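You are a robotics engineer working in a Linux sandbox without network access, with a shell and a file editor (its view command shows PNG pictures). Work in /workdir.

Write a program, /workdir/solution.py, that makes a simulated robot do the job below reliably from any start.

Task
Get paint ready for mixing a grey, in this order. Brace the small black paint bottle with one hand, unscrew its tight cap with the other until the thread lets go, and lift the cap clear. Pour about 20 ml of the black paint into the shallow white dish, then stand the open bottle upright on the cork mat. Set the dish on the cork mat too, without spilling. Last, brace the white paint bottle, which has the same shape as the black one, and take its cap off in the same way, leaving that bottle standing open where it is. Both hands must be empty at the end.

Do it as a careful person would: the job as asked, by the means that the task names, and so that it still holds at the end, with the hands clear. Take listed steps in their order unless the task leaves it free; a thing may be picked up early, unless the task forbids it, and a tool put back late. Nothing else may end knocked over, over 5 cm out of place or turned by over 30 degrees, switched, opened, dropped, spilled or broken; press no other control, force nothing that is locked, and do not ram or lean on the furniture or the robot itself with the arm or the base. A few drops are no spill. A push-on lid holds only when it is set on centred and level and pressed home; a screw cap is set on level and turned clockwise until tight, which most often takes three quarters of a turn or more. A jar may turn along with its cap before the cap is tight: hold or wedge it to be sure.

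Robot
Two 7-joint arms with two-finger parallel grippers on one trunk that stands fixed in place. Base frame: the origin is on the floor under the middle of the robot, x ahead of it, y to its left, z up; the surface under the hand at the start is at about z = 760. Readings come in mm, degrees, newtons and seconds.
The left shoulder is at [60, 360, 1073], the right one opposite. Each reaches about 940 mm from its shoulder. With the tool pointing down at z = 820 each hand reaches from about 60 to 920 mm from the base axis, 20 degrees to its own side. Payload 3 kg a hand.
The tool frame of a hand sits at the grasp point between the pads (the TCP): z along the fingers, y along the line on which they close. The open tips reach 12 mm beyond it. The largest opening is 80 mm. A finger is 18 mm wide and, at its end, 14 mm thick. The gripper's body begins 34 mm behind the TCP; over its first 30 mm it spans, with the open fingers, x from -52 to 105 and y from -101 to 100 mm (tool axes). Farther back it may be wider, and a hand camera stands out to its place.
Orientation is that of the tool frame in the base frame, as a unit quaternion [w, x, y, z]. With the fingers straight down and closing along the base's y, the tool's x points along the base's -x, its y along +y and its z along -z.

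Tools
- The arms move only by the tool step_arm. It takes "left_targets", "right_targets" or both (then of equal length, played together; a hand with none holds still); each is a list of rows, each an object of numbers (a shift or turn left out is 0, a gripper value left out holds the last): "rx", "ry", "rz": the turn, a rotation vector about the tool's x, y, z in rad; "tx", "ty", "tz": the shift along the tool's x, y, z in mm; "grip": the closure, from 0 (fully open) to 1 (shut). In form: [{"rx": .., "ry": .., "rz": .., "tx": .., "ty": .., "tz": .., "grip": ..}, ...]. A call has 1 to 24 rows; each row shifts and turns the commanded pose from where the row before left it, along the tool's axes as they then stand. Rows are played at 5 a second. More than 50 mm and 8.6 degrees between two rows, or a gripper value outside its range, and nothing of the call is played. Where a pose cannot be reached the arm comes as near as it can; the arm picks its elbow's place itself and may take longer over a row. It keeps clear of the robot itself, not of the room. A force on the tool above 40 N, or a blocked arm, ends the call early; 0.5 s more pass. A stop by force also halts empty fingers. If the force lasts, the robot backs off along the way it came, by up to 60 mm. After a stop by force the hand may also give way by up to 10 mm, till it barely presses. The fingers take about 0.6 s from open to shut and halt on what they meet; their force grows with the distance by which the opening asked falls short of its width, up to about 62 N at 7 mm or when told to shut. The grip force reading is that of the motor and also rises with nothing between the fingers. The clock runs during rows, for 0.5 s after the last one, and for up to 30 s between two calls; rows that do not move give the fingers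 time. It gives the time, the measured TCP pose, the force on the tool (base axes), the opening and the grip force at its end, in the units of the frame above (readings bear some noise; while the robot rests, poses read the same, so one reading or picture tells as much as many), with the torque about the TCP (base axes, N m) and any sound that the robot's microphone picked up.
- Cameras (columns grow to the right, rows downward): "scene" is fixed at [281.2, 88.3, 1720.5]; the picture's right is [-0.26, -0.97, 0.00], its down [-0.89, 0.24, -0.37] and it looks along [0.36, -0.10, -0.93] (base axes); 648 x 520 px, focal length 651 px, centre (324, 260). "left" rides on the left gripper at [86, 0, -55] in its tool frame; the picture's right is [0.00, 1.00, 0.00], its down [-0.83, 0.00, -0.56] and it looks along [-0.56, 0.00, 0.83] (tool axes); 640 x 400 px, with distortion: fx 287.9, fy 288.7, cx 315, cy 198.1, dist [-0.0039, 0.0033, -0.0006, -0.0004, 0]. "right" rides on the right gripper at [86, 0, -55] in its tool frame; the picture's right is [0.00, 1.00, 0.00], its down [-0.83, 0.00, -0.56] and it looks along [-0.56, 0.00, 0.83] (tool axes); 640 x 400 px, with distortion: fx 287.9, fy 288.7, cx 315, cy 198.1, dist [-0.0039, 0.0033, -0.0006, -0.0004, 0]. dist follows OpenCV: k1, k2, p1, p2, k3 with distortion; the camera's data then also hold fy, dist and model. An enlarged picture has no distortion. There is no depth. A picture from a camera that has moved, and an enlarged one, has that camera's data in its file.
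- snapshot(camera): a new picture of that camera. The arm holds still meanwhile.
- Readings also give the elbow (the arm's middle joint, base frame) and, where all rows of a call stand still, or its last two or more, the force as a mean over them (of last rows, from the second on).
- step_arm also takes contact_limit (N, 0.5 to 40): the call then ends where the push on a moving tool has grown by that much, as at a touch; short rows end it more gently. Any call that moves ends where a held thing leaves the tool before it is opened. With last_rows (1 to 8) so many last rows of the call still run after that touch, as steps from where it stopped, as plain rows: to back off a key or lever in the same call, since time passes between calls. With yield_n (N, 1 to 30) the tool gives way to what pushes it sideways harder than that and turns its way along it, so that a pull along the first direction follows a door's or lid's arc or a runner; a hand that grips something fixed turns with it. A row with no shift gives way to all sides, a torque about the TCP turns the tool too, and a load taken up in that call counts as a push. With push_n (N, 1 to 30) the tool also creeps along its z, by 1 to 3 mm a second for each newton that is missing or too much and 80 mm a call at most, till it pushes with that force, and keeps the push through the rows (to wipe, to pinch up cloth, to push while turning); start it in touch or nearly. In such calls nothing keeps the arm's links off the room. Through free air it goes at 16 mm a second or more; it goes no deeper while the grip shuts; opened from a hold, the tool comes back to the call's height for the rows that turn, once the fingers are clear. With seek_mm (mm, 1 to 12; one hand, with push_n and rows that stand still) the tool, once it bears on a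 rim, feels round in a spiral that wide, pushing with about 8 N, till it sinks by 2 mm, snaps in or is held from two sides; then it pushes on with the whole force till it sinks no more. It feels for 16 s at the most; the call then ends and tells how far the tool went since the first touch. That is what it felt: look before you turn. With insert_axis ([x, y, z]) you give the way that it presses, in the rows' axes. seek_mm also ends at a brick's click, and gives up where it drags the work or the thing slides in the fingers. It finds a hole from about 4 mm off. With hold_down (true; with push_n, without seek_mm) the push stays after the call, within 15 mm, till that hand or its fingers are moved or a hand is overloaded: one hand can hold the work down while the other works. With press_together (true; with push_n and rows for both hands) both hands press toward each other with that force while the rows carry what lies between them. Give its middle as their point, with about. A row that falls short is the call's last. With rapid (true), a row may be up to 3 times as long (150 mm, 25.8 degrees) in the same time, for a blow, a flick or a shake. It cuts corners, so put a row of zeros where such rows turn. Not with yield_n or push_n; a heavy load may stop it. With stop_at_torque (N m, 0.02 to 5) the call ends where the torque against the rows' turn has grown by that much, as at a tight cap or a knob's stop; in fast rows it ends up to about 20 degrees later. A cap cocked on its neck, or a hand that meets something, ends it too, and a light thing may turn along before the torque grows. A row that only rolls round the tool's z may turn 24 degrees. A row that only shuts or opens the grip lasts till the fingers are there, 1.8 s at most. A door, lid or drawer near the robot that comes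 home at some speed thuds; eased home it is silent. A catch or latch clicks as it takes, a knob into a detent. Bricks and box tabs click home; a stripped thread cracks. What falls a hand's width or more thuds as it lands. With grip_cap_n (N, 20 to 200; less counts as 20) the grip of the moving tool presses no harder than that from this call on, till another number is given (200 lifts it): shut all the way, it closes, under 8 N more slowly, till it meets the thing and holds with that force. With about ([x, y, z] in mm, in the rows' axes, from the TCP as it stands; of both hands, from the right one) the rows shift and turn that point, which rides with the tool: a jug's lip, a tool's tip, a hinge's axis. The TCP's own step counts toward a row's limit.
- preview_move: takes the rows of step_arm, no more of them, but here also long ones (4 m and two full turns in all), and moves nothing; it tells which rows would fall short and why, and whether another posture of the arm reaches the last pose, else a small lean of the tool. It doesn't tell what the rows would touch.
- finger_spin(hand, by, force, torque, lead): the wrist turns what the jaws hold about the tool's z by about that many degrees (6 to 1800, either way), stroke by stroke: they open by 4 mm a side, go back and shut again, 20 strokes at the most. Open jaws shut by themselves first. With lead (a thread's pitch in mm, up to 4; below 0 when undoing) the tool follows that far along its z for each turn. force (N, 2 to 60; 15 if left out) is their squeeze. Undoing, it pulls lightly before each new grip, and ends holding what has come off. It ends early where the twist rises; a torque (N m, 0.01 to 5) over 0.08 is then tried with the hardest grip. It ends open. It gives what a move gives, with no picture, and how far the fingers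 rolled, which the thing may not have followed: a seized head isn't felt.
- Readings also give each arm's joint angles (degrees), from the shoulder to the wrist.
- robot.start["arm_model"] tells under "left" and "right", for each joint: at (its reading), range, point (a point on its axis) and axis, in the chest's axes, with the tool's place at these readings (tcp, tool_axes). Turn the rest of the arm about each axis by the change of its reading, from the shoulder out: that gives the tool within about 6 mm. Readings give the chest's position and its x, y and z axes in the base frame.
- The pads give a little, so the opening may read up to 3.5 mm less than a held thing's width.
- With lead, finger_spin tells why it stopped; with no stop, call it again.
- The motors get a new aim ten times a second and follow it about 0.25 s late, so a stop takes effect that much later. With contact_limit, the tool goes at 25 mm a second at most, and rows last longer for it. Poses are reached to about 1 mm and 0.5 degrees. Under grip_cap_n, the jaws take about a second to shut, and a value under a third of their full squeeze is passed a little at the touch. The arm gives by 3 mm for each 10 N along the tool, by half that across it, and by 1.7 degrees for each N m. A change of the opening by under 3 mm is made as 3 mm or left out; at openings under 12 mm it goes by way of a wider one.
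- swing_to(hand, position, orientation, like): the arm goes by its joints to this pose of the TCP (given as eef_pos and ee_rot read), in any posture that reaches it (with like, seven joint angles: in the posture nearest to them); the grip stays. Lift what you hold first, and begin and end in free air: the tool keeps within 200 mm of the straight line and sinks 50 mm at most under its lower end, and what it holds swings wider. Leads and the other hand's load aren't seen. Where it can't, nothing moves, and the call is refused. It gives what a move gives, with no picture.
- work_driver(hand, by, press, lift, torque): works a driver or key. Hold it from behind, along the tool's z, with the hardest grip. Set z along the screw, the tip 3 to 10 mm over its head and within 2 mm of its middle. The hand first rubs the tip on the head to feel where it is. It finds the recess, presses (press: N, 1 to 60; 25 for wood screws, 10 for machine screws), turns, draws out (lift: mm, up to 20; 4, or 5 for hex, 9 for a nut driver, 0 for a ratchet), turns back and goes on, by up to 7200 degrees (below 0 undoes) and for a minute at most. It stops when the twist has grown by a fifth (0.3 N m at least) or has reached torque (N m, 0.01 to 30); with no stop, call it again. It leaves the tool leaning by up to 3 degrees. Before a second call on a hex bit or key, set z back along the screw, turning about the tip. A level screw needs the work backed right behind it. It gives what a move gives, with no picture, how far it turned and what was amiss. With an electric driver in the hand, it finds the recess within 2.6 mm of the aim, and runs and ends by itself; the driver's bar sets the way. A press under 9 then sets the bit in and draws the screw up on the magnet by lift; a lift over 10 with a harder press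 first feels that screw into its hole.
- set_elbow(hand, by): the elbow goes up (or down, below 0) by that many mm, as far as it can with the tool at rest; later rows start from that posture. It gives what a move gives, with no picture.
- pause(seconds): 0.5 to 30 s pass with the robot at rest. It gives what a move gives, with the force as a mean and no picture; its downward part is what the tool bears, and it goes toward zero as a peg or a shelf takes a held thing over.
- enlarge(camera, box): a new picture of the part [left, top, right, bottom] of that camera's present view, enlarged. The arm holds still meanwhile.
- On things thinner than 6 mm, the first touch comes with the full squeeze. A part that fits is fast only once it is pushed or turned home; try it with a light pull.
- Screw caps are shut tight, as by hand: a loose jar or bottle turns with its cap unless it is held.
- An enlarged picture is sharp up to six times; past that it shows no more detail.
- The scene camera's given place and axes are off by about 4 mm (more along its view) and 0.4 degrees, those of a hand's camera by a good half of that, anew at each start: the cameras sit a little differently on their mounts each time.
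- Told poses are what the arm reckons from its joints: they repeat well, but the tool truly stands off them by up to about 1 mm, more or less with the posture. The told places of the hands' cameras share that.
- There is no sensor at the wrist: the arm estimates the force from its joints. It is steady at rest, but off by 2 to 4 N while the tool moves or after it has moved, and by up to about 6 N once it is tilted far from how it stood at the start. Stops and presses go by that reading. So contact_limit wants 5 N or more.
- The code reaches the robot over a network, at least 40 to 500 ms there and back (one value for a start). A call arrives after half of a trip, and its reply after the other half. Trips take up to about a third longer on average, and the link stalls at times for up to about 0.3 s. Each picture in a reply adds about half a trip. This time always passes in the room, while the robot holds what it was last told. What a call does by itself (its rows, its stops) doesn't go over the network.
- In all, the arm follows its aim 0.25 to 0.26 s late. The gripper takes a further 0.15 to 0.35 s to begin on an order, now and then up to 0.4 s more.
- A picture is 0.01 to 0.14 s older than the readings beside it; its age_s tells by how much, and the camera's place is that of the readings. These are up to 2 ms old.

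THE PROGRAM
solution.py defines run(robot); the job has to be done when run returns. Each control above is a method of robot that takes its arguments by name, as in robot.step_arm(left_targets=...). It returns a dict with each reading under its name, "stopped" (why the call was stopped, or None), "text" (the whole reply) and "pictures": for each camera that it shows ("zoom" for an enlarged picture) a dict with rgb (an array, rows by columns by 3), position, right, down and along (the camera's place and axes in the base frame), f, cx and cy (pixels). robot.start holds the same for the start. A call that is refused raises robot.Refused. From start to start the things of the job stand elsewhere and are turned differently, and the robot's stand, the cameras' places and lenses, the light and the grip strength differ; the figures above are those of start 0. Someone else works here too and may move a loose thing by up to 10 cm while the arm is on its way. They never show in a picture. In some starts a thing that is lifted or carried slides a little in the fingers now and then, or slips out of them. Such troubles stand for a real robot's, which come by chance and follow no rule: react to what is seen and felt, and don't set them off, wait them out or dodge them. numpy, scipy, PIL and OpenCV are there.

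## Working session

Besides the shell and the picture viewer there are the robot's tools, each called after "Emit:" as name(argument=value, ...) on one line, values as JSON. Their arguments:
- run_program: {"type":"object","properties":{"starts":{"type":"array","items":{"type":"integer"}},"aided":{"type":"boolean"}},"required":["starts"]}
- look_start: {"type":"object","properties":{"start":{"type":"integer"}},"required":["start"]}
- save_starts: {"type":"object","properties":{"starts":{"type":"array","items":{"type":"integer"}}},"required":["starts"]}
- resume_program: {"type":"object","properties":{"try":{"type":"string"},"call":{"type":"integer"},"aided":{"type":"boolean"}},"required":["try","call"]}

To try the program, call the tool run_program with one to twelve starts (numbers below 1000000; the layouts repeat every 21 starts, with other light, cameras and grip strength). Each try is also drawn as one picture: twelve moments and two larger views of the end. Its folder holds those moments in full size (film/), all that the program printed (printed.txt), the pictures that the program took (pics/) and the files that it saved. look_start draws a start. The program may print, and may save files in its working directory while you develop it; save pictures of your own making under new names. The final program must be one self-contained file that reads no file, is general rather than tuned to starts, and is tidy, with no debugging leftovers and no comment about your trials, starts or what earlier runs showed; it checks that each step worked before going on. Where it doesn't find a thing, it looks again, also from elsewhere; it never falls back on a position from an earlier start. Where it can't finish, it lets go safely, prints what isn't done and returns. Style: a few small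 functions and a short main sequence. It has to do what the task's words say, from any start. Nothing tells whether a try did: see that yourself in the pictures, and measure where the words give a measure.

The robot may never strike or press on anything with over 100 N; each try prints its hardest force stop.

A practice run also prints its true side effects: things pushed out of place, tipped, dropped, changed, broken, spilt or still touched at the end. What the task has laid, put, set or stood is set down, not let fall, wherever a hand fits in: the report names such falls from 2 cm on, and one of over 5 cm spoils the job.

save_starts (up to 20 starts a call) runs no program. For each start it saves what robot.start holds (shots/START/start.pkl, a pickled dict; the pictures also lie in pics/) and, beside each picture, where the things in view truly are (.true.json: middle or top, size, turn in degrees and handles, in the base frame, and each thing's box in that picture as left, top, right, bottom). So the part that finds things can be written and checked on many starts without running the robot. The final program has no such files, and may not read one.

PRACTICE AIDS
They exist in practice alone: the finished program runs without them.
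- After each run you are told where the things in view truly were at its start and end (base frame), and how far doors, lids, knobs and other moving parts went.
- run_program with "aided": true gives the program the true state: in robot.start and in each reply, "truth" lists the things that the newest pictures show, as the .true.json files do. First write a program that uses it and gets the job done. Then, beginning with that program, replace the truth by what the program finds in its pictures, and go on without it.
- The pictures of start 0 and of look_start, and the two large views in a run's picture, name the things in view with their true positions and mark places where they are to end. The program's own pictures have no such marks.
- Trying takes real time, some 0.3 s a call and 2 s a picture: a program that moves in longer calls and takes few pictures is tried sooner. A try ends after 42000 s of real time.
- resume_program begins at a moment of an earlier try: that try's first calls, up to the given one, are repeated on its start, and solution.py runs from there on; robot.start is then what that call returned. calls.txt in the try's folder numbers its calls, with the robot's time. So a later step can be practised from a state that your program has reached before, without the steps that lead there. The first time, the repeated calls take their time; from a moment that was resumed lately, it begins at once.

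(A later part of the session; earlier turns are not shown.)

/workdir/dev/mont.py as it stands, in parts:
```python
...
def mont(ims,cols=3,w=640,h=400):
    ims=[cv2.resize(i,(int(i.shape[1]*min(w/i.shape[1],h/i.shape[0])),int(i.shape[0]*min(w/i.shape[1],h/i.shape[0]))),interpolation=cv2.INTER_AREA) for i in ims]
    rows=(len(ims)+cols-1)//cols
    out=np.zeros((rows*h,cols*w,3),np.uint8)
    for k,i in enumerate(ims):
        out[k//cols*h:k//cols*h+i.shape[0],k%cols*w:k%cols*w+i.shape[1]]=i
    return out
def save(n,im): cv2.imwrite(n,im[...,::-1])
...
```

Emit:
run_program(starts=[12,13,14,15,16,17,18,19,20])

```text
start 12: the program ran to its end; ended at 22 s after 14 calls; force stops 0; side effects: none; picture: runs/008_start12/film.png
truly, at the start (base frame, mm): black paint bottle middle [639.0, 270.0, 808.0], turned -4.0 degrees; paint dish middle [658.0, 18.0, 773.0], turned -179.0 degrees; cork piercing mat top [795.0, -85.0, 768.0], turned 90.0 degrees; white paint bottle middle [486.0, -118.0, 808.0], turned -50.0 degrees; lid middle [486.0, -118.0, 852.0], turned -50.0 degrees; lid middle [639.0, 270.0, 852.0], turned -4.0 degrees; cork piercing mat middle [795.0, -85.0, 764.0], turned 90.0 degrees; lid middle [921.0, -187.0, 818.0], turned -120.0 degrees; blank tag middle [835.0, -400.0, 761.0], turned 90.0 degrees; medium jar middle [921.0, -187.0, 790.0], turned -120.0 degrees; punch lever middle [793.0, 80.0, 826.0], turned to -0.0 degrees (shut 0.0, open 24.0); binder clip handle middle [858.0, -487.0, 775.0], turned to -0.0 degrees (shut 0.0, open 32.0); shallow paint pot middle [957.0, -219.0, 768.0], turned 90.0 degrees; black lacing cord middle [760.0, 245.0, 761.0]; binder clip middle [860.0, -490.0, 768.0], turned 120.0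 degrees
truly, at the end (base frame, mm): black paint bottle middle [639.0, 270.0, 808.0], turned -4.0 degrees; paint dish middle [658.0, 18.0, 773.0], turned -179.0 degrees; cork piercing mat top [795.0, -85.0, 768.0], turned 90.0 degrees; white paint bottle middle [486.0, -118.0, 808.0], turned -50.0 degrees; lid middle [639.0, 270.0, 852.0], turned -4.0 degrees; marker pen cap middle [542.0, 688.0, 877.0], turned 90.0 degrees; marker pen cap middle [527.0, 702.0, 877.0], turned 90.0 degrees; marker pen middle [542.0, 688.0, 827.0], turned 90.0 degrees; marker pen middle [527.0, 702.0, 827.0], turned 90.0 degrees; lid middle [486.0, -118.0, 852.0], turned -50.0 degrees; water spray trigger middle [800.0, -639.0, 940.0], turned to -0.0 degrees (shut 0.0, open 20.0); pen pot middle [550.0, 710.0, 809.0], turned 90.0 degrees; masking tape middle [690.0, -610.0, 773.0], turned 90.0 degrees
truly, parts that move: punch lever turns from 0 (shut) to 24 (open) degrees: -0 at the start, -0 to -0 on the way, -0 at the end; binder clip handle turns from 0 (shut) to 32 (open) degrees: -0 at the start, -0 to -0 on the way, -0 at the end; water spray trigger turns from 0 (shut) to 20 (open) degrees: -0 at the start, -0 to -0 on the way, -0 at the end

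start 13: the program ran to its end; ended at 21 s after 14 calls; force stops 0; side effects: none; picture: runs/008_start13/film.png
truly, at the start (base frame, mm): black paint bottle middle [665.0, 210.0, 808.0], turned -168.0 degrees; paint dish middle [591.0, -269.0, 773.0], turned 145.0 degrees; cork piercing mat top [795.0, -135.0, 768.0], turned 90.0 degrees; white paint bottle middle [501.0, -84.0, 808.0], turned 8.0 degrees; lid middle [665.0, 210.0, 852.0], turned -168.0 degrees; lid middle [501.0, -84.0, 852.0], turned 8.0 degrees; black lacing cord middle [760.0, 195.0, 761.0]; mask cut-out middle [795.0, 295.0, 761.0], turned -180.0 degrees; awl middle [818.0, 158.0, 767.0], turned -93.0 degrees; punch lever middle [793.0, 30.0, 826.0], turned to -0.0 degrees (shut 0.0, open 24.0); rinse jar middle [920.0, 334.0, 813.0], turned 90.0 degrees; cork piercing mat middle [795.0, -135.0, 764.0], turned 90.0 degrees
truly, at the end (base frame, mm): black paint bottle middle [665.0, 210.0, 808.0], turned -168.0 degrees; paint dish middle [591.0, -269.0, 773.0], turned 145.0 degrees; cork piercing mat top [795.0, -135.0, 768.0], turned 90.0 degrees; white paint bottle middle [501.0, -84.0, 808.0], turned 8.0 degrees; marker pen cap middle [542.0, 638.0, 877.0], turned 90.0 degrees; marker pen cap middle [527.0, 652.0, 877.0], turned 90.0 degrees; marker pen middle [542.0, 638.0, 827.0], turned 90.0 degrees; marker pen middle [527.0, 652.0, 827.0], turned 90.0 degrees; lid middle [665.0, 210.0, 852.0], turned -168.0 degrees; pen pot middle [550.0, 660.0, 809.0], turned 90.0 degrees; lid middle [501.0, -84.0, 852.0], turned 8.0 degrees; ball of twine middle [680.0, 650.0, 795.0], turned 90.0 degrees
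truly, parts that move: punch lever turns from 0 (shut) to 24 (open) degrees: -0 at the start, -0 to -0 on the way, -0 at the end; binder clip handle turns from 0 (shut) to 32 (open) degrees: -0 at the start, -0 to -0 on the way, -0 at the end

start 14: the program ran to its end; ended at 18 s after 14 calls; force stops 0; side effects: none; picture: runs/008_start14/film.png
truly, at the start (base frame, mm): black paint bottle middle [548.0, 344.0, 808.0], turned -147.0 degrees; paint dish middle [636.0, 85.0, 773.0], turned -50.0 degrees; cork piercing mat top [795.0, -35.0, 768.0], turned 90.0 degrees; white paint bottle middle [560.0, -221.0, 808.0], turned 146.0 degrees; lid middle [560.0, -221.0, 852.0], turned 146.0 degrees; lid middle [548.0, 344.0, 852.0], turned -147.0 degrees; cork piercing mat middle [795.0, -35.0, 764.0], turned 90.0 degrees; lid middle [921.0, -137.0, 818.0], turned -120.0 degrees; blank tag middle [835.0, -350.0, 761.0], turned 90.0 degrees; medium jar middle [921.0, -137.0, 790.0], turned -120.0 degrees; punch lever middle [793.0, 130.0, 826.0], turned to -0.0 degrees (shut 0.0, open 24.0); binder clip handle middle [858.0, -437.0, 775.0], turned to -0.0 degrees (shut 0.0, open 32.0); shallow paint pot middle [957.0, -169.0, 768.0], turned 90.0 degrees; binder clip middle [860.0, -440.0, 768.0], turned 120.0 degrees; sponge middle [800.0, -500.0, 776.0]; black lacing cord middle [760.0, 295.0, 761.0]
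truly, at the end (base frame, mm): black paint bottle middle [548.0, 344.0, 808.0], turned -147.0 degrees; paint dish middle [636.0, 85.0, 773.0], turned -50.0 degrees; cork piercing mat top [795.0, -35.0, 768.0], turned 90.0 degrees; white paint bottle middle [560.0, -221.0, 808.0], turned 146.0 degrees; lid middle [548.0, 344.0, 852.0], turned -147.0 degrees; lid middle [560.0, -221.0, 852.0], turned 146.0 degrees; marker pen cap middle [542.0, 738.0, 877.0], turned 90.0 degrees; marker pen cap middle [527.0, 752.0, 877.0], turned 90.0 degrees; water spray trigger middle [800.0, -589.0, 940.0], turned to -0.0 degrees (shut 0.0, open 20.0); masking tape middle [690.0, -560.0, 773.0], turned 90.0 degrees; marker pen middle [542.0, 738.0, 827.0], turned 90.0 degrees; marker pen middle [527.0, 752.0, 827.0], turned 90.0 degrees
truly, parts that move: punch lever turns from 0 (shut) to 24 (open) degrees: -0 at the start, -0 to -0 on the way, -0 at the end; binder clip handle turns from 0 (shut) to 32 (open) degrees: -0 at the start, -0 to -0 on the way, -0 at the end; water spray trigger turns from 0 (shut) to 20 (open) degrees: -0 at the start, -0 to -0 on the way, -0 at the end

start 15: the program ran to its end; ended at 15 s after 14 calls; force stops 0; side effects: none; picture: runs/008_start15/film.png
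truly, at the start (base frame, mm): black paint bottle middle [541.0, 103.0, 808.0], turned 178.0 degrees; paint dish middle [635.0, 231.0, 773.0], turned 173.0 degrees; cork piercing mat top [795.0, -85.0, 768.0], turned 90.0 degrees; white paint bottle middle [492.0, -356.0, 808.0], turned -29.0 degrees; lid middle [541.0, 103.0, 852.0], turned 178.0 degrees; lid middle [492.0, -356.0, 852.0], turned -29.0 degrees; punch lever middle [793.0, 80.0, 826.0], turned to -0.0 degrees (shut 0.0, open 24.0); black lacing cord middle [760.0, 246.0, 761.0]; awl middle [817.0, 208.0, 767.0], turned -93.0 degrees; lever punch middle [802.0, 80.0, 782.0], turned 90.0 degrees; mask cut-out middle [795.0, 345.0, 761.0], turned -180.0 degrees; cork piercing mat middle [795.0, -85.0, 764.0], turned 90.0 degrees; lid middle [921.0, -186.0, 818.0], turned -120.0 degrees; blank tag middle [835.0, -400.0, 761.0], turned 90.0 degrees
truly, at the end (base frame, mm): black paint bottle middle [541.0, 103.0, 808.0], turned 178.0 degrees; paint dish middle [635.0, 231.0, 773.0], turned 173.0 degrees; cork piercing mat top [795.0, -85.0, 768.0], turned 90.0 degrees; white paint bottle middle [492.0, -356.0, 808.0], turned -29.0 degrees; lid middle [492.0, -356.0, 852.0], turned -29.0 degrees; marker pen cap middle [542.0, 688.0, 877.0], turned 90.0 degrees; marker pen cap middle [527.0, 702.0, 877.0], turned 90.0 degrees; marker pen middle [542.0, 688.0, 827.0], turned 90.0 degrees; marker pen middle [527.0, 702.0, 827.0], turned 90.0 degrees; water spray trigger middle [800.0, -639.0, 940.0], turned to -0.0 degrees (shut 0.0, open 20.0); lid middle [541.0, 103.0, 852.0], turned 178.0 degrees; pen pot middle [550.0, 710.0, 809.0], turned 90.0 degrees; masking tape middle [690.0, -610.0, 773.0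], turned 90.0 degrees
truly, parts that move: punch lever turns from 0 (shut) to 24 (open) degrees: -0 at the start, -0 to -0 on the way, -0 at the end; binder clip handle turns from 0 (shut) to 32 (open) degrees: -0 at the start, -0 to -0 on the way, -0 at the end; water spray trigger turns from 0 (shut) to 20 (open) degrees: -0 at the start, -0 to -0 on the way, -0 at the end

start 16: the program ran to its end; ended at 23 s after 14 calls; force stops 0; side effects: none; picture: runs/008_start16/film.png
truly, at the start (base frame, mm): black paint bottle middle [457.0, 144.0, 808.0], turned -137.0 degrees; paint dish middle [547.0, 2.0, 773.0], turned 156.0 degrees; cork piercing mat top [695.0, -135.0, 768.0], turned 90.0 degrees; white paint bottle middle [590.0, -327.0, 808.0], turned 99.0 degrees; lid middle [590.0, -327.0, 852.0], turned 99.0 degrees; lid middle [457.0, 144.0, 852.0], turned -137.0 degrees; punch lever middle [693.0, 30.0, 826.0], turned to -0.0 degrees (shut 0.0, open 24.0); blank tag middle [735.0, -450.0, 761.0], turned 90.0 degrees; water spray trigger middle [700.0, -689.0, 940.0], turned to -0.0 degrees (shut 0.0, open 20.0); black lacing cord middle [660.0, 196.0, 761.0]; lid middle [821.0, -236.0, 818.0], turned -120.0 degrees; awl middle [718.0, 158.0, 767.0], turned -93.0 degrees; binder clip handle middle [758.0, -536.0, 775.0], turned to -0.0 degrees (shut 0.0, open 32.0); mask cut-out middle [695.0, 295.0, 761.0], turned -180.0 degrees; sponge middle [700.0, -600.0, 776.0]; binder clip middle [760.0, -540.0, 768.0], turned 120.0 degrees
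truly, at the end (base frame, mm): black paint bottle middle [457.0, 144.0, 808.0], turned -137.0 degrees; paint dish middle [547.0, 2.0, 773.0], turned 156.0 degrees; cork piercing mat top [695.0, -135.0, 768.0], turned 90.0 degrees; white paint bottle middle [590.0, -327.0, 808.0], turned 99.0 degrees; lid middle [590.0, -327.0, 852.0], turned 99.0 degrees; marker pen cap middle [442.0, 638.0, 877.0], turned 90.0 degrees; marker pen cap middle [427.0, 652.0, 877.0], turned 90.0 degrees; marker pen middle [442.0, 638.0, 827.0], turned 90.0 degrees; marker pen middle [427.0, 652.0, 827.0], turned 90.0 degrees; water spray trigger middle [700.0, -689.0, 940.0], turned to -0.0 degrees (shut 0.0, open 20.0); pen pot middle [450.0, 660.0, 809.0], turned 90.0 degrees; lid middle [457.0, 144.0, 852.0], turned -137.0 degrees; ball of twine middle [580.0, 650.0, 795.0], turned 90.0 degrees; masking tape middle [590.0, -660.0, 773.0], turned 90.0 degrees; mask cut-out middle [695.0, 295.0, 761.0], turned -180.0 degrees; sponge middle [700.0, -600.0, 776.0]
truly, parts that move: punch lever turns from 0 (shut) to 24 (open) degrees: -0 at the start, -0 to -0 on the way, -0 at the end; water spray trigger turns from 0 (shut) to 20 (open) degrees: -0 at the start, -0 to -0 on the way, -0 at the end; binder clip handle turns from 0 (shut) to 32 (open) degrees: -0 at the start, -0 to -0 on the way, -0 at the end; punch pin slides from 0 (shut) to 6 (open) mm: -0 at the start, -0 to -0 on the way, -0 at the end

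start 17: the program ran to its end; ended at 22 s after 14 calls; force stops 0; side effects: none; picture: runs/008_start17/film.png
truly, at the start (base frame, mm): black paint bottle middle [605.0, 358.0, 808.0], turned -102.0 degrees; paint dish middle [508.0, -48.0, 773.0], turned -174.0 degrees; cork piercing mat top [745.0, -85.0, 768.0], turned 90.0 degrees; white paint bottle middle [527.0, -367.0, 808.0], turned 36.0 degrees; lid middle [527.0, -367.0, 852.0], turned 36.0 degrees; lid middle [605.0, 358.0, 852.0], turned -102.0 degrees; lid middle [871.0, -187.0, 818.0], turned -120.0 degrees; cork piercing mat middle [745.0, -85.0, 764.0], turned 90.0 degrees; punch lever middle [743.0, 80.0, 826.0], turned to -0.0 degrees (shut 0.0, open 24.0); blank tag middle [785.0, -400.0, 761.0], turned 90.0 degrees; medium jar middle [871.0, -187.0, 790.0], turned -120.0 degrees; black lacing cord middle [710.0, 245.0, 761.0]; lever punch middle [752.0, 80.0, 782.0], turned 90.0 degrees; awl middle [768.0, 208.0, 767.0], turned -93.0 degrees; shallow paint pot middle [907.0, -219.0, 768.0], turned 90.0 degrees; binder clip handle middle [808.0, -487.0, 775.0], turned to -0.0 degrees (shut 0.0, open 32.0)
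truly, at the end (base frame, mm): black paint bottle middle [605.0, 358.0, 808.0], turned -102.0 degrees; paint dish middle [508.0, -48.0, 773.0], turned -174.0 degrees; cork piercing mat top [745.0, -85.0, 768.0], turned 90.0 degrees; white paint bottle middle [527.0, -367.0, 808.0], turned 36.0 degrees; lid middle [527.0, -367.0, 852.0], turned 36.0 degrees; lid middle [605.0, 358.0, 852.0], turned -102.0 degrees; marker pen cap middle [492.0, 688.0, 877.0], turned 90.0 degrees; marker pen cap middle [477.0, 702.0, 877.0], turned 90.0 degrees; water spray trigger middle [750.0, -639.0, 940.0], turned to -0.0 degrees (shut 0.0, open 20.0); marker pen middle [492.0, 688.0, 827.0], turned 90.0 degrees; marker pen middle [477.0, 702.0, 827.0], turned 90.0 degrees; pen pot middle [500.0, 710.0, 809.0], turned 90.0 degrees; masking tape middle [640.0, -610.0, 773.0], turned 90.0 degrees; ball of twine middle [630.0, 700.0, 795.0], turned 90.0 degrees
truly, parts that move: punch lever turns from 0 (shut) to 24 (open) degrees: -0 at the start, -0 to -0 on the way, -0 at the end; binder clip handle turns from 0 (shut) to 32 (open) degrees: -0 at the start, -0 to -0 on the way, -0 at the end; water spray trigger turns from 0 (shut) to 20 (open) degrees: -0 at the start, -0 to -0 on the way, -0 at the end

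start 18: the program ran to its end; ended at 19 s after 14 calls; force stops 0; side effects: none; picture: runs/008_start18/film.png
truly, at the start (base frame, mm): black paint bottle middle [614.0, 149.0, 808.0], turned 126.0 degrees; paint dish middle [565.0, -264.0, 773.0], turned 105.0 degrees; cork piercing mat top [745.0, -135.0, 768.0], turned 90.0 degrees; white paint bottle middle [511.0, -137.0, 808.0], turned 55.0 degrees; lid middle [614.0, 149.0, 852.0], turned 126.0 degrees; lid middle [511.0, -137.0, 852.0], turned 55.0 degrees; punch lever middle [743.0, 30.0, 826.0], turned to -0.0 degrees (shut 0.0, open 24.0); black lacing cord middle [710.0, 195.0, 761.0]; lever punch middle [752.0, 30.0, 782.0], turned 90.0 degrees; awl middle [768.0, 158.0, 767.0], turned -93.0 degrees; cork piercing mat middle [745.0, -135.0, 764.0], turned 90.0 degrees; punch pin middle [793.0, 30.0, 787.0], slid to -0.0 (shut 0.0, open 6.0); lid middle [871.0, -237.0, 818.0], turned -120.0 degrees; blank tag middle [785.0, -450.0, 761.0], turned 90.0 degrees; mask cut-out middle [745.0, 295.0, 761.0], turned -180.0 degrees; medium jar middle [871.0, -237.0, 790.0], turned -120.0 degrees
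truly, at the end (base frame, mm): black paint bottle middle [614.0, 149.0, 808.0], turned 126.0 degrees; paint dish middle [565.0, -264.0, 773.0], turned 105.0 degrees; cork piercing mat top [745.0, -135.0, 768.0], turned 90.0 degrees; white paint bottle middle [511.0, -137.0, 808.0], turned 55.0 degrees; marker pen cap middle [492.0, 638.0, 877.0], turned 90.0 degrees; marker pen cap middle [477.0, 652.0, 877.0], turned 90.0 degrees; marker pen middle [492.0, 638.0, 827.0], turned 90.0 degrees; marker pen middle [477.0, 652.0, 827.0], turned 90.0 degrees; pen pot middle [500.0, 660.0, 809.0], turned 90.0 degrees; lid middle [511.0, -137.0, 852.0], turned 55.0 degrees; lid middle [614.0, 149.0, 852.0], turned 126.0 degrees; water spray trigger middle [750.0, -689.0, 940.0], turned to -0.0 degrees (shut 0.0, open 20.0); ball of twine middle [630.0, 650.0, 795.0], turned 90.0 degrees; masking tape middle [640.0, -660.0, 773.0], turned 90.0 degrees
truly, parts that move: punch lever turns from 0 (shut) to 24 (open) degrees: -0 at the start, -0 to -0 on the way, -0 at the end; punch pin slides from 0 (shut) to 6 (open) mm: -0 at the start, -0 to -0 on the way, -0 at the end; binder clip handle turns from 0 (shut) to 32 (open) degrees: -0 at the start, -0 to -0 on the way, -0 at the end; water spray trigger turns from 0 (shut) to 20 (open) degrees: -0 at the start, -0 to -0 on the way, -0 at the end

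start 19: the program ran to its end; ended at 18 s after 14 calls; force stops 0; side effects: none; picture: runs/008_start19/film.png
truly, at the start (base frame, mm): black paint bottle middle [469.0, 222.0, 808.0], turned 62.0 degrees; paint dish middle [483.0, -6.0, 773.0], turned 63.0 degrees; cork piercing mat top [695.0, -85.0, 768.0], turned 90.0 degrees; white paint bottle middle [514.0, -121.0, 808.0], turned -38.0 degrees; lid middle [514.0, -121.0, 852.0], turned -38.0 degrees; lid middle [469.0, 222.0, 852.0], turned 62.0 degrees; lid middle [821.0, -186.0, 818.0], turned -120.0 degrees; medium jar middle [821.0, -186.0, 790.0], turned -120.0 degrees; cork piercing mat middle [695.0, -85.0, 764.0], turned 90.0 degrees; blank tag middle [735.0, -400.0, 761.0], turned 90.0 degrees; punch lever middle [693.0, 80.0, 826.0], turned to -0.0 degrees (shut 0.0, open 24.0); shallow paint pot middle [857.0, -219.0, 768.0], turned 90.0 degrees; black lacing cord middle [660.0, 246.0, 761.0]; brick stencil middle [863.0, -158.0, 760.0], its own corners [[916.0, -210.0, 760.0], [937.0, -160.0, 760.0], [810.0, -106.0, 760.0], [789.0, -156.0, 760.0]], 100% lying open; awl middle [717.0, 208.0, 767.0], turned -93.0 degrees; small glue bottle middle [888.0, -241.0, 768.0], turned 159.0 degrees
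truly, at the end (base frame, mm): black paint bottle middle [469.0, 222.0, 808.0], turned 62.0 degrees; paint dish middle [483.0, -6.0, 773.0], turned 63.0 degrees; cork piercing mat top [695.0, -85.0, 768.0], turned 90.0 degrees; white paint bottle middle [514.0, -121.0, 808.0], turned -38.0 degrees; lid middle [469.0, 222.0, 852.0], turned 62.0 degrees; marker pen cap middle [442.0, 688.0, 877.0], turned 90.0 degrees; water spray trigger middle [700.0, -639.0, 940.0], turned to -0.0 degrees (shut 0.0, open 20.0); marker pen cap middle [427.0, 702.0, 877.0], turned 90.0 degrees; marker pen middle [442.0, 688.0, 827.0], turned 90.0 degrees; masking tape middle [590.0, -610.0, 773.0], turned 90.0 degrees; marker pen middle [427.0, 702.0, 827.0], turned 90.0 degrees; lid middle [514.0, -121.0, 852.0], turned -38.0 degrees; pen pot middle [450.0, 710.0, 809.0], turned 90.0 degrees; sponge middle [700.0, -550.0, 776.0]; mask cut-out middle [695.0, 345.0, 761.0], turned -180.0 degrees; water spray middle [700.0, -670.0, 873.0], turned -90.0 degrees
truly, parts that move: punch lever turns from 0 (shut) to 24 (open) degrees: -0 at the start, -0 to -0 on the way, -0 at the end; binder clip handle turns from 0 (shut) to 32 (open) degrees: -0 at the start, -0 to -0 on the way, -0 at the end; punch pin slides from 0 (shut) to 6 (open) mm: -0 at the start, -0 to -0 on the way, -0 at the end; water spray trigger turns from 0 (shut) to 20 (open) degrees: -0 at the start, -0 to -0 on the way, -0 at the end

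start 20: the program ran to its end; ended at 18 s after 14 calls; force stops 0; side effects: none; picture: runs/008_start20/film.png
truly, at the start (base frame, mm): black paint bottle middle [576.0, 341.0, 808.0], turned -2.0 degrees; paint dish middle [652.0, -24.0, 773.0], turned 72.0 degrees; cork piercing mat top [795.0, -35.0, 768.0], turned 90.0 degrees; white paint bottle middle [656.0, -154.0, 808.0], turned -168.0 degrees; lid middle [656.0, -154.0, 852.0], turned -168.0 degrees; lid middle [576.0, 341.0, 852.0], turned -2.0 degrees; cork piercing mat middle [795.0, -35.0, 764.0], turned 90.0 degrees; lid middle [921.0, -137.0, 818.0], turned -120.0 degrees; blank tag middle [835.0, -350.0, 761.0], turned 90.0 degrees; medium jar middle [921.0, -137.0, 790.0], turned -120.0 degrees; punch lever middle [793.0, 130.0, 826.0], turned to -0.0 degrees (shut 0.0, open 24.0); black lacing cord middle [760.0, 295.0, 761.0]; shallow paint pot middle [957.0, -169.0, 768.0], turned 90.0 degrees; binder clip handle middle [858.0, -437.0, 775.0], turned to -0.0 degrees (shut 0.0, open 32.0); binder clip middle [860.0, -440.0, 768.0], turned 120.0 degrees; brick stencil middle [963.0, -108.0, 760.0], its own corners [[1016.0, -161.0, 760.0], [1037.0, -110.0, 760.0], [910.0, -56.0, 760.0], [889.0, -107.0, 760.0]], 100% lying open
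truly, at the end (base frame, mm): black paint bottle middle [576.0, 341.0, 808.0], turned -2.0 degrees; paint dish middle [652.0, -24.0, 773.0], turned 72.0 degrees; cork piercing mat top [795.0, -35.0, 768.0], turned 90.0 degrees; white paint bottle middle [656.0, -154.0, 808.0], turned -168.0 degrees; lid middle [576.0, 341.0, 852.0], turned -2.0 degrees; marker pen cap middle [542.0, 738.0, 877.0], turned 90.0 degrees; marker pen cap middle [527.0, 752.0, 877.0], turned 90.0 degrees; water spray trigger middle [800.0, -589.0, 940.0], turned to -0.0 degrees (shut 0.0, open 20.0); lid middle [656.0, -154.0, 852.0], turned -168.0 degrees; masking tape middle [690.0, -560.0, 773.0], turned 90.0 degrees; marker pen middle [542.0, 738.0, 827.0], turned 90.0 degrees; marker pen middle [527.0, 752.0, 827.0], turned 90.0 degrees
truly, parts that move: punch lever turns from 0 (shut) to 24 (open) degrees: -0 at the start, -0 to -0 on the way, -0 at the end; binder clip handle turns from 0 (shut) to 32 (open) degrees: -0 at the start, -0 to -0 on the way, -0 at the end; water spray trigger turns from 0 (shut) to 20 (open) degrees: -0 at the start, -0 to -0 on the way, -0 at the end
```

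```bash
cd /workdir; cat > dev/data.py <<'E'
import pickle,glob,json,numpy as np
def survey(s):
    return pickle.load(open(glob.glob(f'/workdir/runs/00[78]_start{s}/survey.pkl')[0],'rb'))
def truth(s):
    out={}
    for k in (s%21,s%21+21):
        if k>39: continue
        for c in ['scene','left','right']:
            for t in json.load(open(f'/workdir/shots/{k}/pics/000_{c}.true.json'))['things']:
                if 'centre' in t and t['name']!='lid': out.setdefault(t['name'],np.array(t['centre'][:2]))
                if 'top' in t: out.setdefault(t['name'],np.array(t['top'][:2]))
    o={'black':out['black paint bottle'],'white':out['white paint bottle'],'dish':out['paint dish'],'mat':out.get('cork piercing mat')}
    if o['mat'] is None: o['mat']={5:np.array([695.,-85]),16:np.array([695.,-135])}[s%21]
    return o
E
cd dev; python -c "
from data import *; from mont import *
save('/tmp/m.png',mont([survey(s)[3 if s%2 else 6][1]['rgb'] for s in range(21)],cols=5,w=400,h=250))
"; grep -l "cork" ../runs/007_start5/* ; grep -o "cork piercing mat top[^;]*" ../runs/007_start5/*.txt | head -3; ls ../runs/007_start5
```

```text
../runs/007_start5/survey.pkl
calls.txt
film
film.png
pics
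printed.txt
solution.py
survey.pklgrep: ../runs/007_start5/film: Is a directory
grep: ../runs/007_start5/pics: Is a directory
```

View /tmp/m.png

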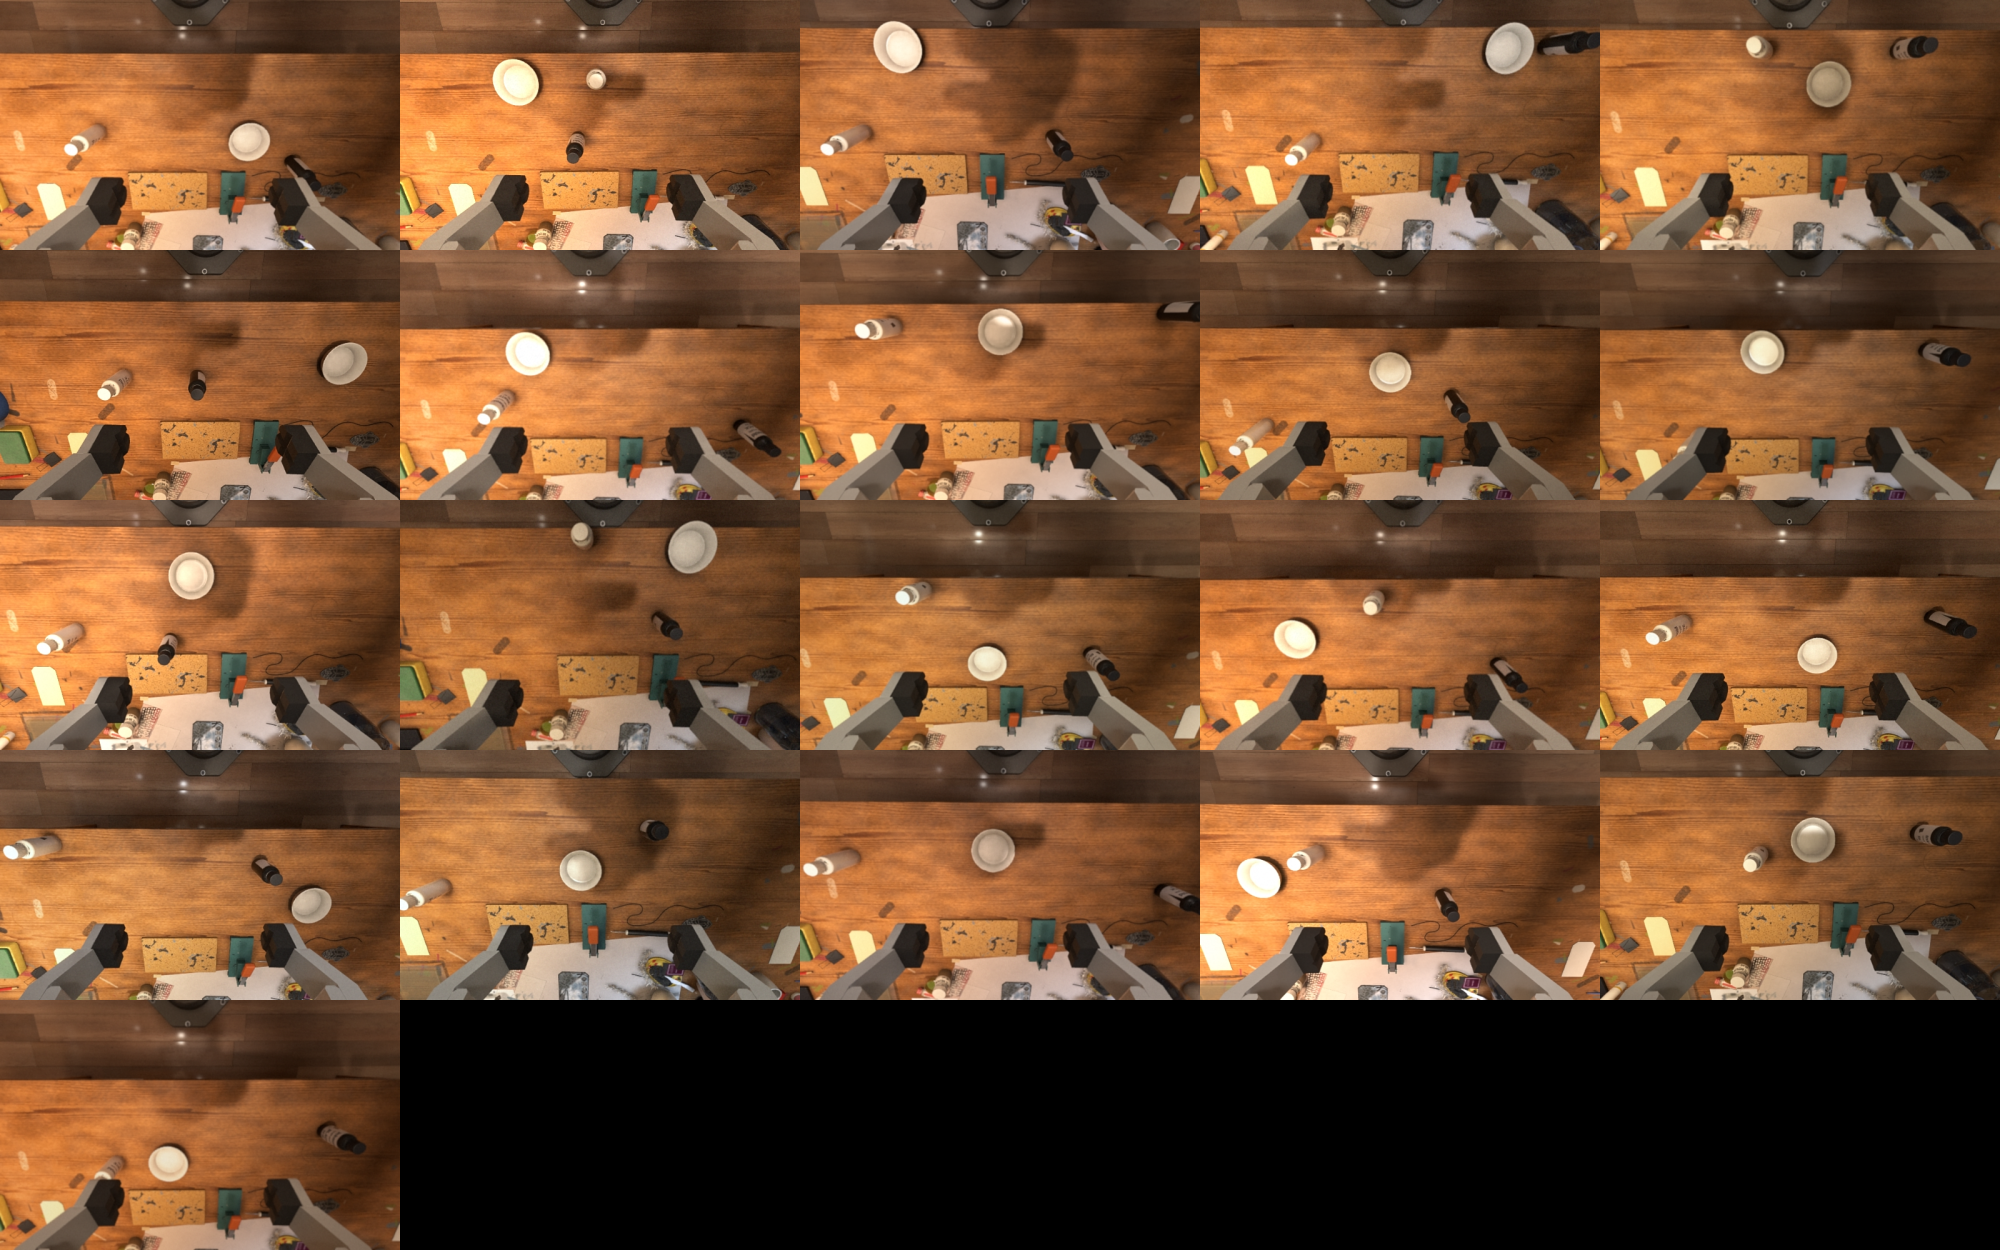

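```bash
cd /workdir/dev; python -c "
from data import *; from mont import *
ims=[]
for s,k in [(0,6),(11,7),(16,9)]:
    rgb=survey(s)[k][1]['rgb']
    L=np.log(cv2.GaussianBlur(rgb.astype(np.float32),(0,0),0.8)+6)
    rb=L[...,0]-L[...,2]; hue=(L[...,1]-L[...,2])-0.55*rb
    g=lambda a,lo,hi: cv2.applyColorMap(np.clip((a-lo)/(hi-lo)*255,0,255).astype(np.uint8),cv2.COLORMAP_TURBO)[...,::-1]
    ims+=[rgb,g(rb,-0.2,1.6),g(hue,-0.25,0.25)]
save('/tmp/m.png',mont(ims,cols=3,w=640,h=400))
"
```

```text
(no output)
```

View /tmp/m.png

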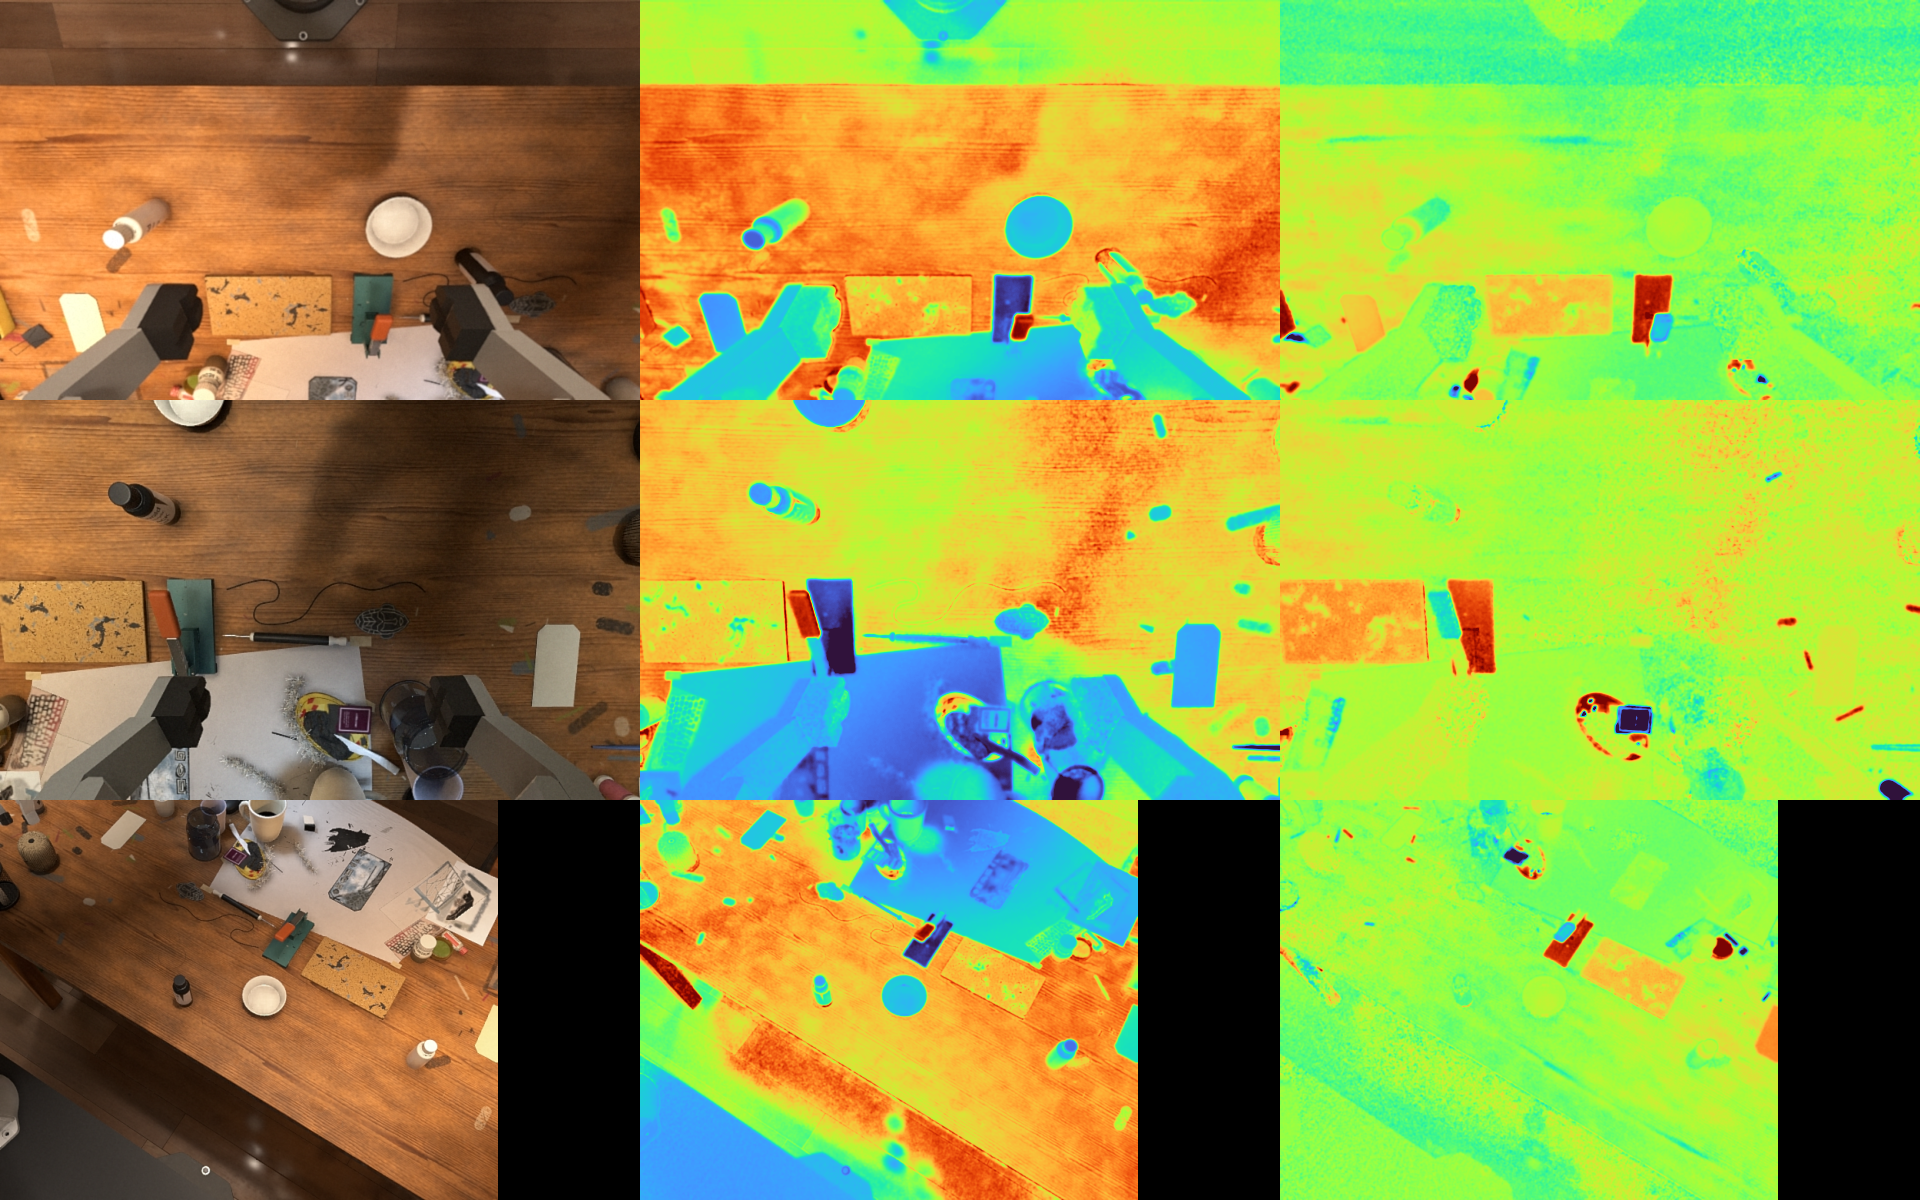

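```bash
cd /workdir/dev; python -c "
from data import *; from mont import *
ims=[]
for s,c in [(0,'left'),(11,'right'),(16,'left'),(5,'right')]:
    st=np.array([p['rgb'] for cc,p,r in survey(s) if cc==c]).astype(float)
    im=np.clip((st.mean(0)/255)**0.6*255,0,255).astype(np.uint8)
    p=[p for cc,p,r in survey(s) if cc==c][0]; print({k:v for k,v in p.items() if k!='rgb'})
    ims+=[cv2.resize(im[260:380,110:230],None,fx=4,fy=4,interpolation=cv2.INTER_CUBIC),cv2.resize(im[260:380,400:520],None,fx=4,fy=4,interpolation=cv2.INTER_CUBIC)]
save('/tmp/m.png',mont(ims,cols=4,w=480,h=480))
"
```

```text
{'position': array([ 472.5,  373.4, 1092.5]), 'right': array([-1.2e-03,  1.0e+00, -5.0e-04]), 'down': array([0.8273, 0.0013, 0.5618]), 'along': array([ 5.618e-01,  3.000e-04, -8.273e-01]), 'f': 287.9, 'cx': 315.0, 'cy': 198.1, 'fy': 288.7, 'dist': array([-0.0039,  0.0033, -0.0006, -0.0004,  0.    ]), 'model': 'radial', 'age_s': 0.045}
{'position': array([ 483.4, -170. , 1163.6]), 'right': array([-8.e-04,  1.e+00, -1.e-04]), 'down': array([8.274e-01, 7.000e-04, 5.615e-01]), 'along': array([ 5.615e-01,  4.000e-04, -8.274e-01]), 'f': 287.9, 'cx': 315.0, 'cy': 198.1, 'fy': 288.7, 'dist': array([-0.0039,  0.0033, -0.0006, -0.0004,  0.    ]), 'model': 'radial', 'age_s': 0.084}
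{'position': array([ 449.6,  197.9, 1172.9]), 'right': array([9.0e-04, 1.0e+00, 1.8e-03]), 'down': array([ 0.8272, -0.0018,  0.5619]), 'along': array([ 0.5619,  0.001 , -0.8272]), 'f': 287.9, 'cx': 315.0, 'cy': 198.1, 'fy': 288.7, 'dist': array([-0.0039,  0.0033, -0.0006, -0.0004,  0.    ]), 'model': 'radial', 'age_s': 0.021}
{'position': array([ 427. , -276.8, 1083.9]), 'right': array([-1.3e-03,  1.0e+00,  7.0e-04]), 'down': array([8.266e-01, 7.000e-04, 5.627e-01]), 'along': array([ 0.5627,  0.0014, -0.8266]), 'f': 287.9, 'cx': 315.0, 'cy': 198.1, 'fy': 288.7, 'dist': array([-0.0039,  0.0033, -0.0006, -0.0004,  0.    ]), 'model': 'radial', 'age_s': 0.082}
```

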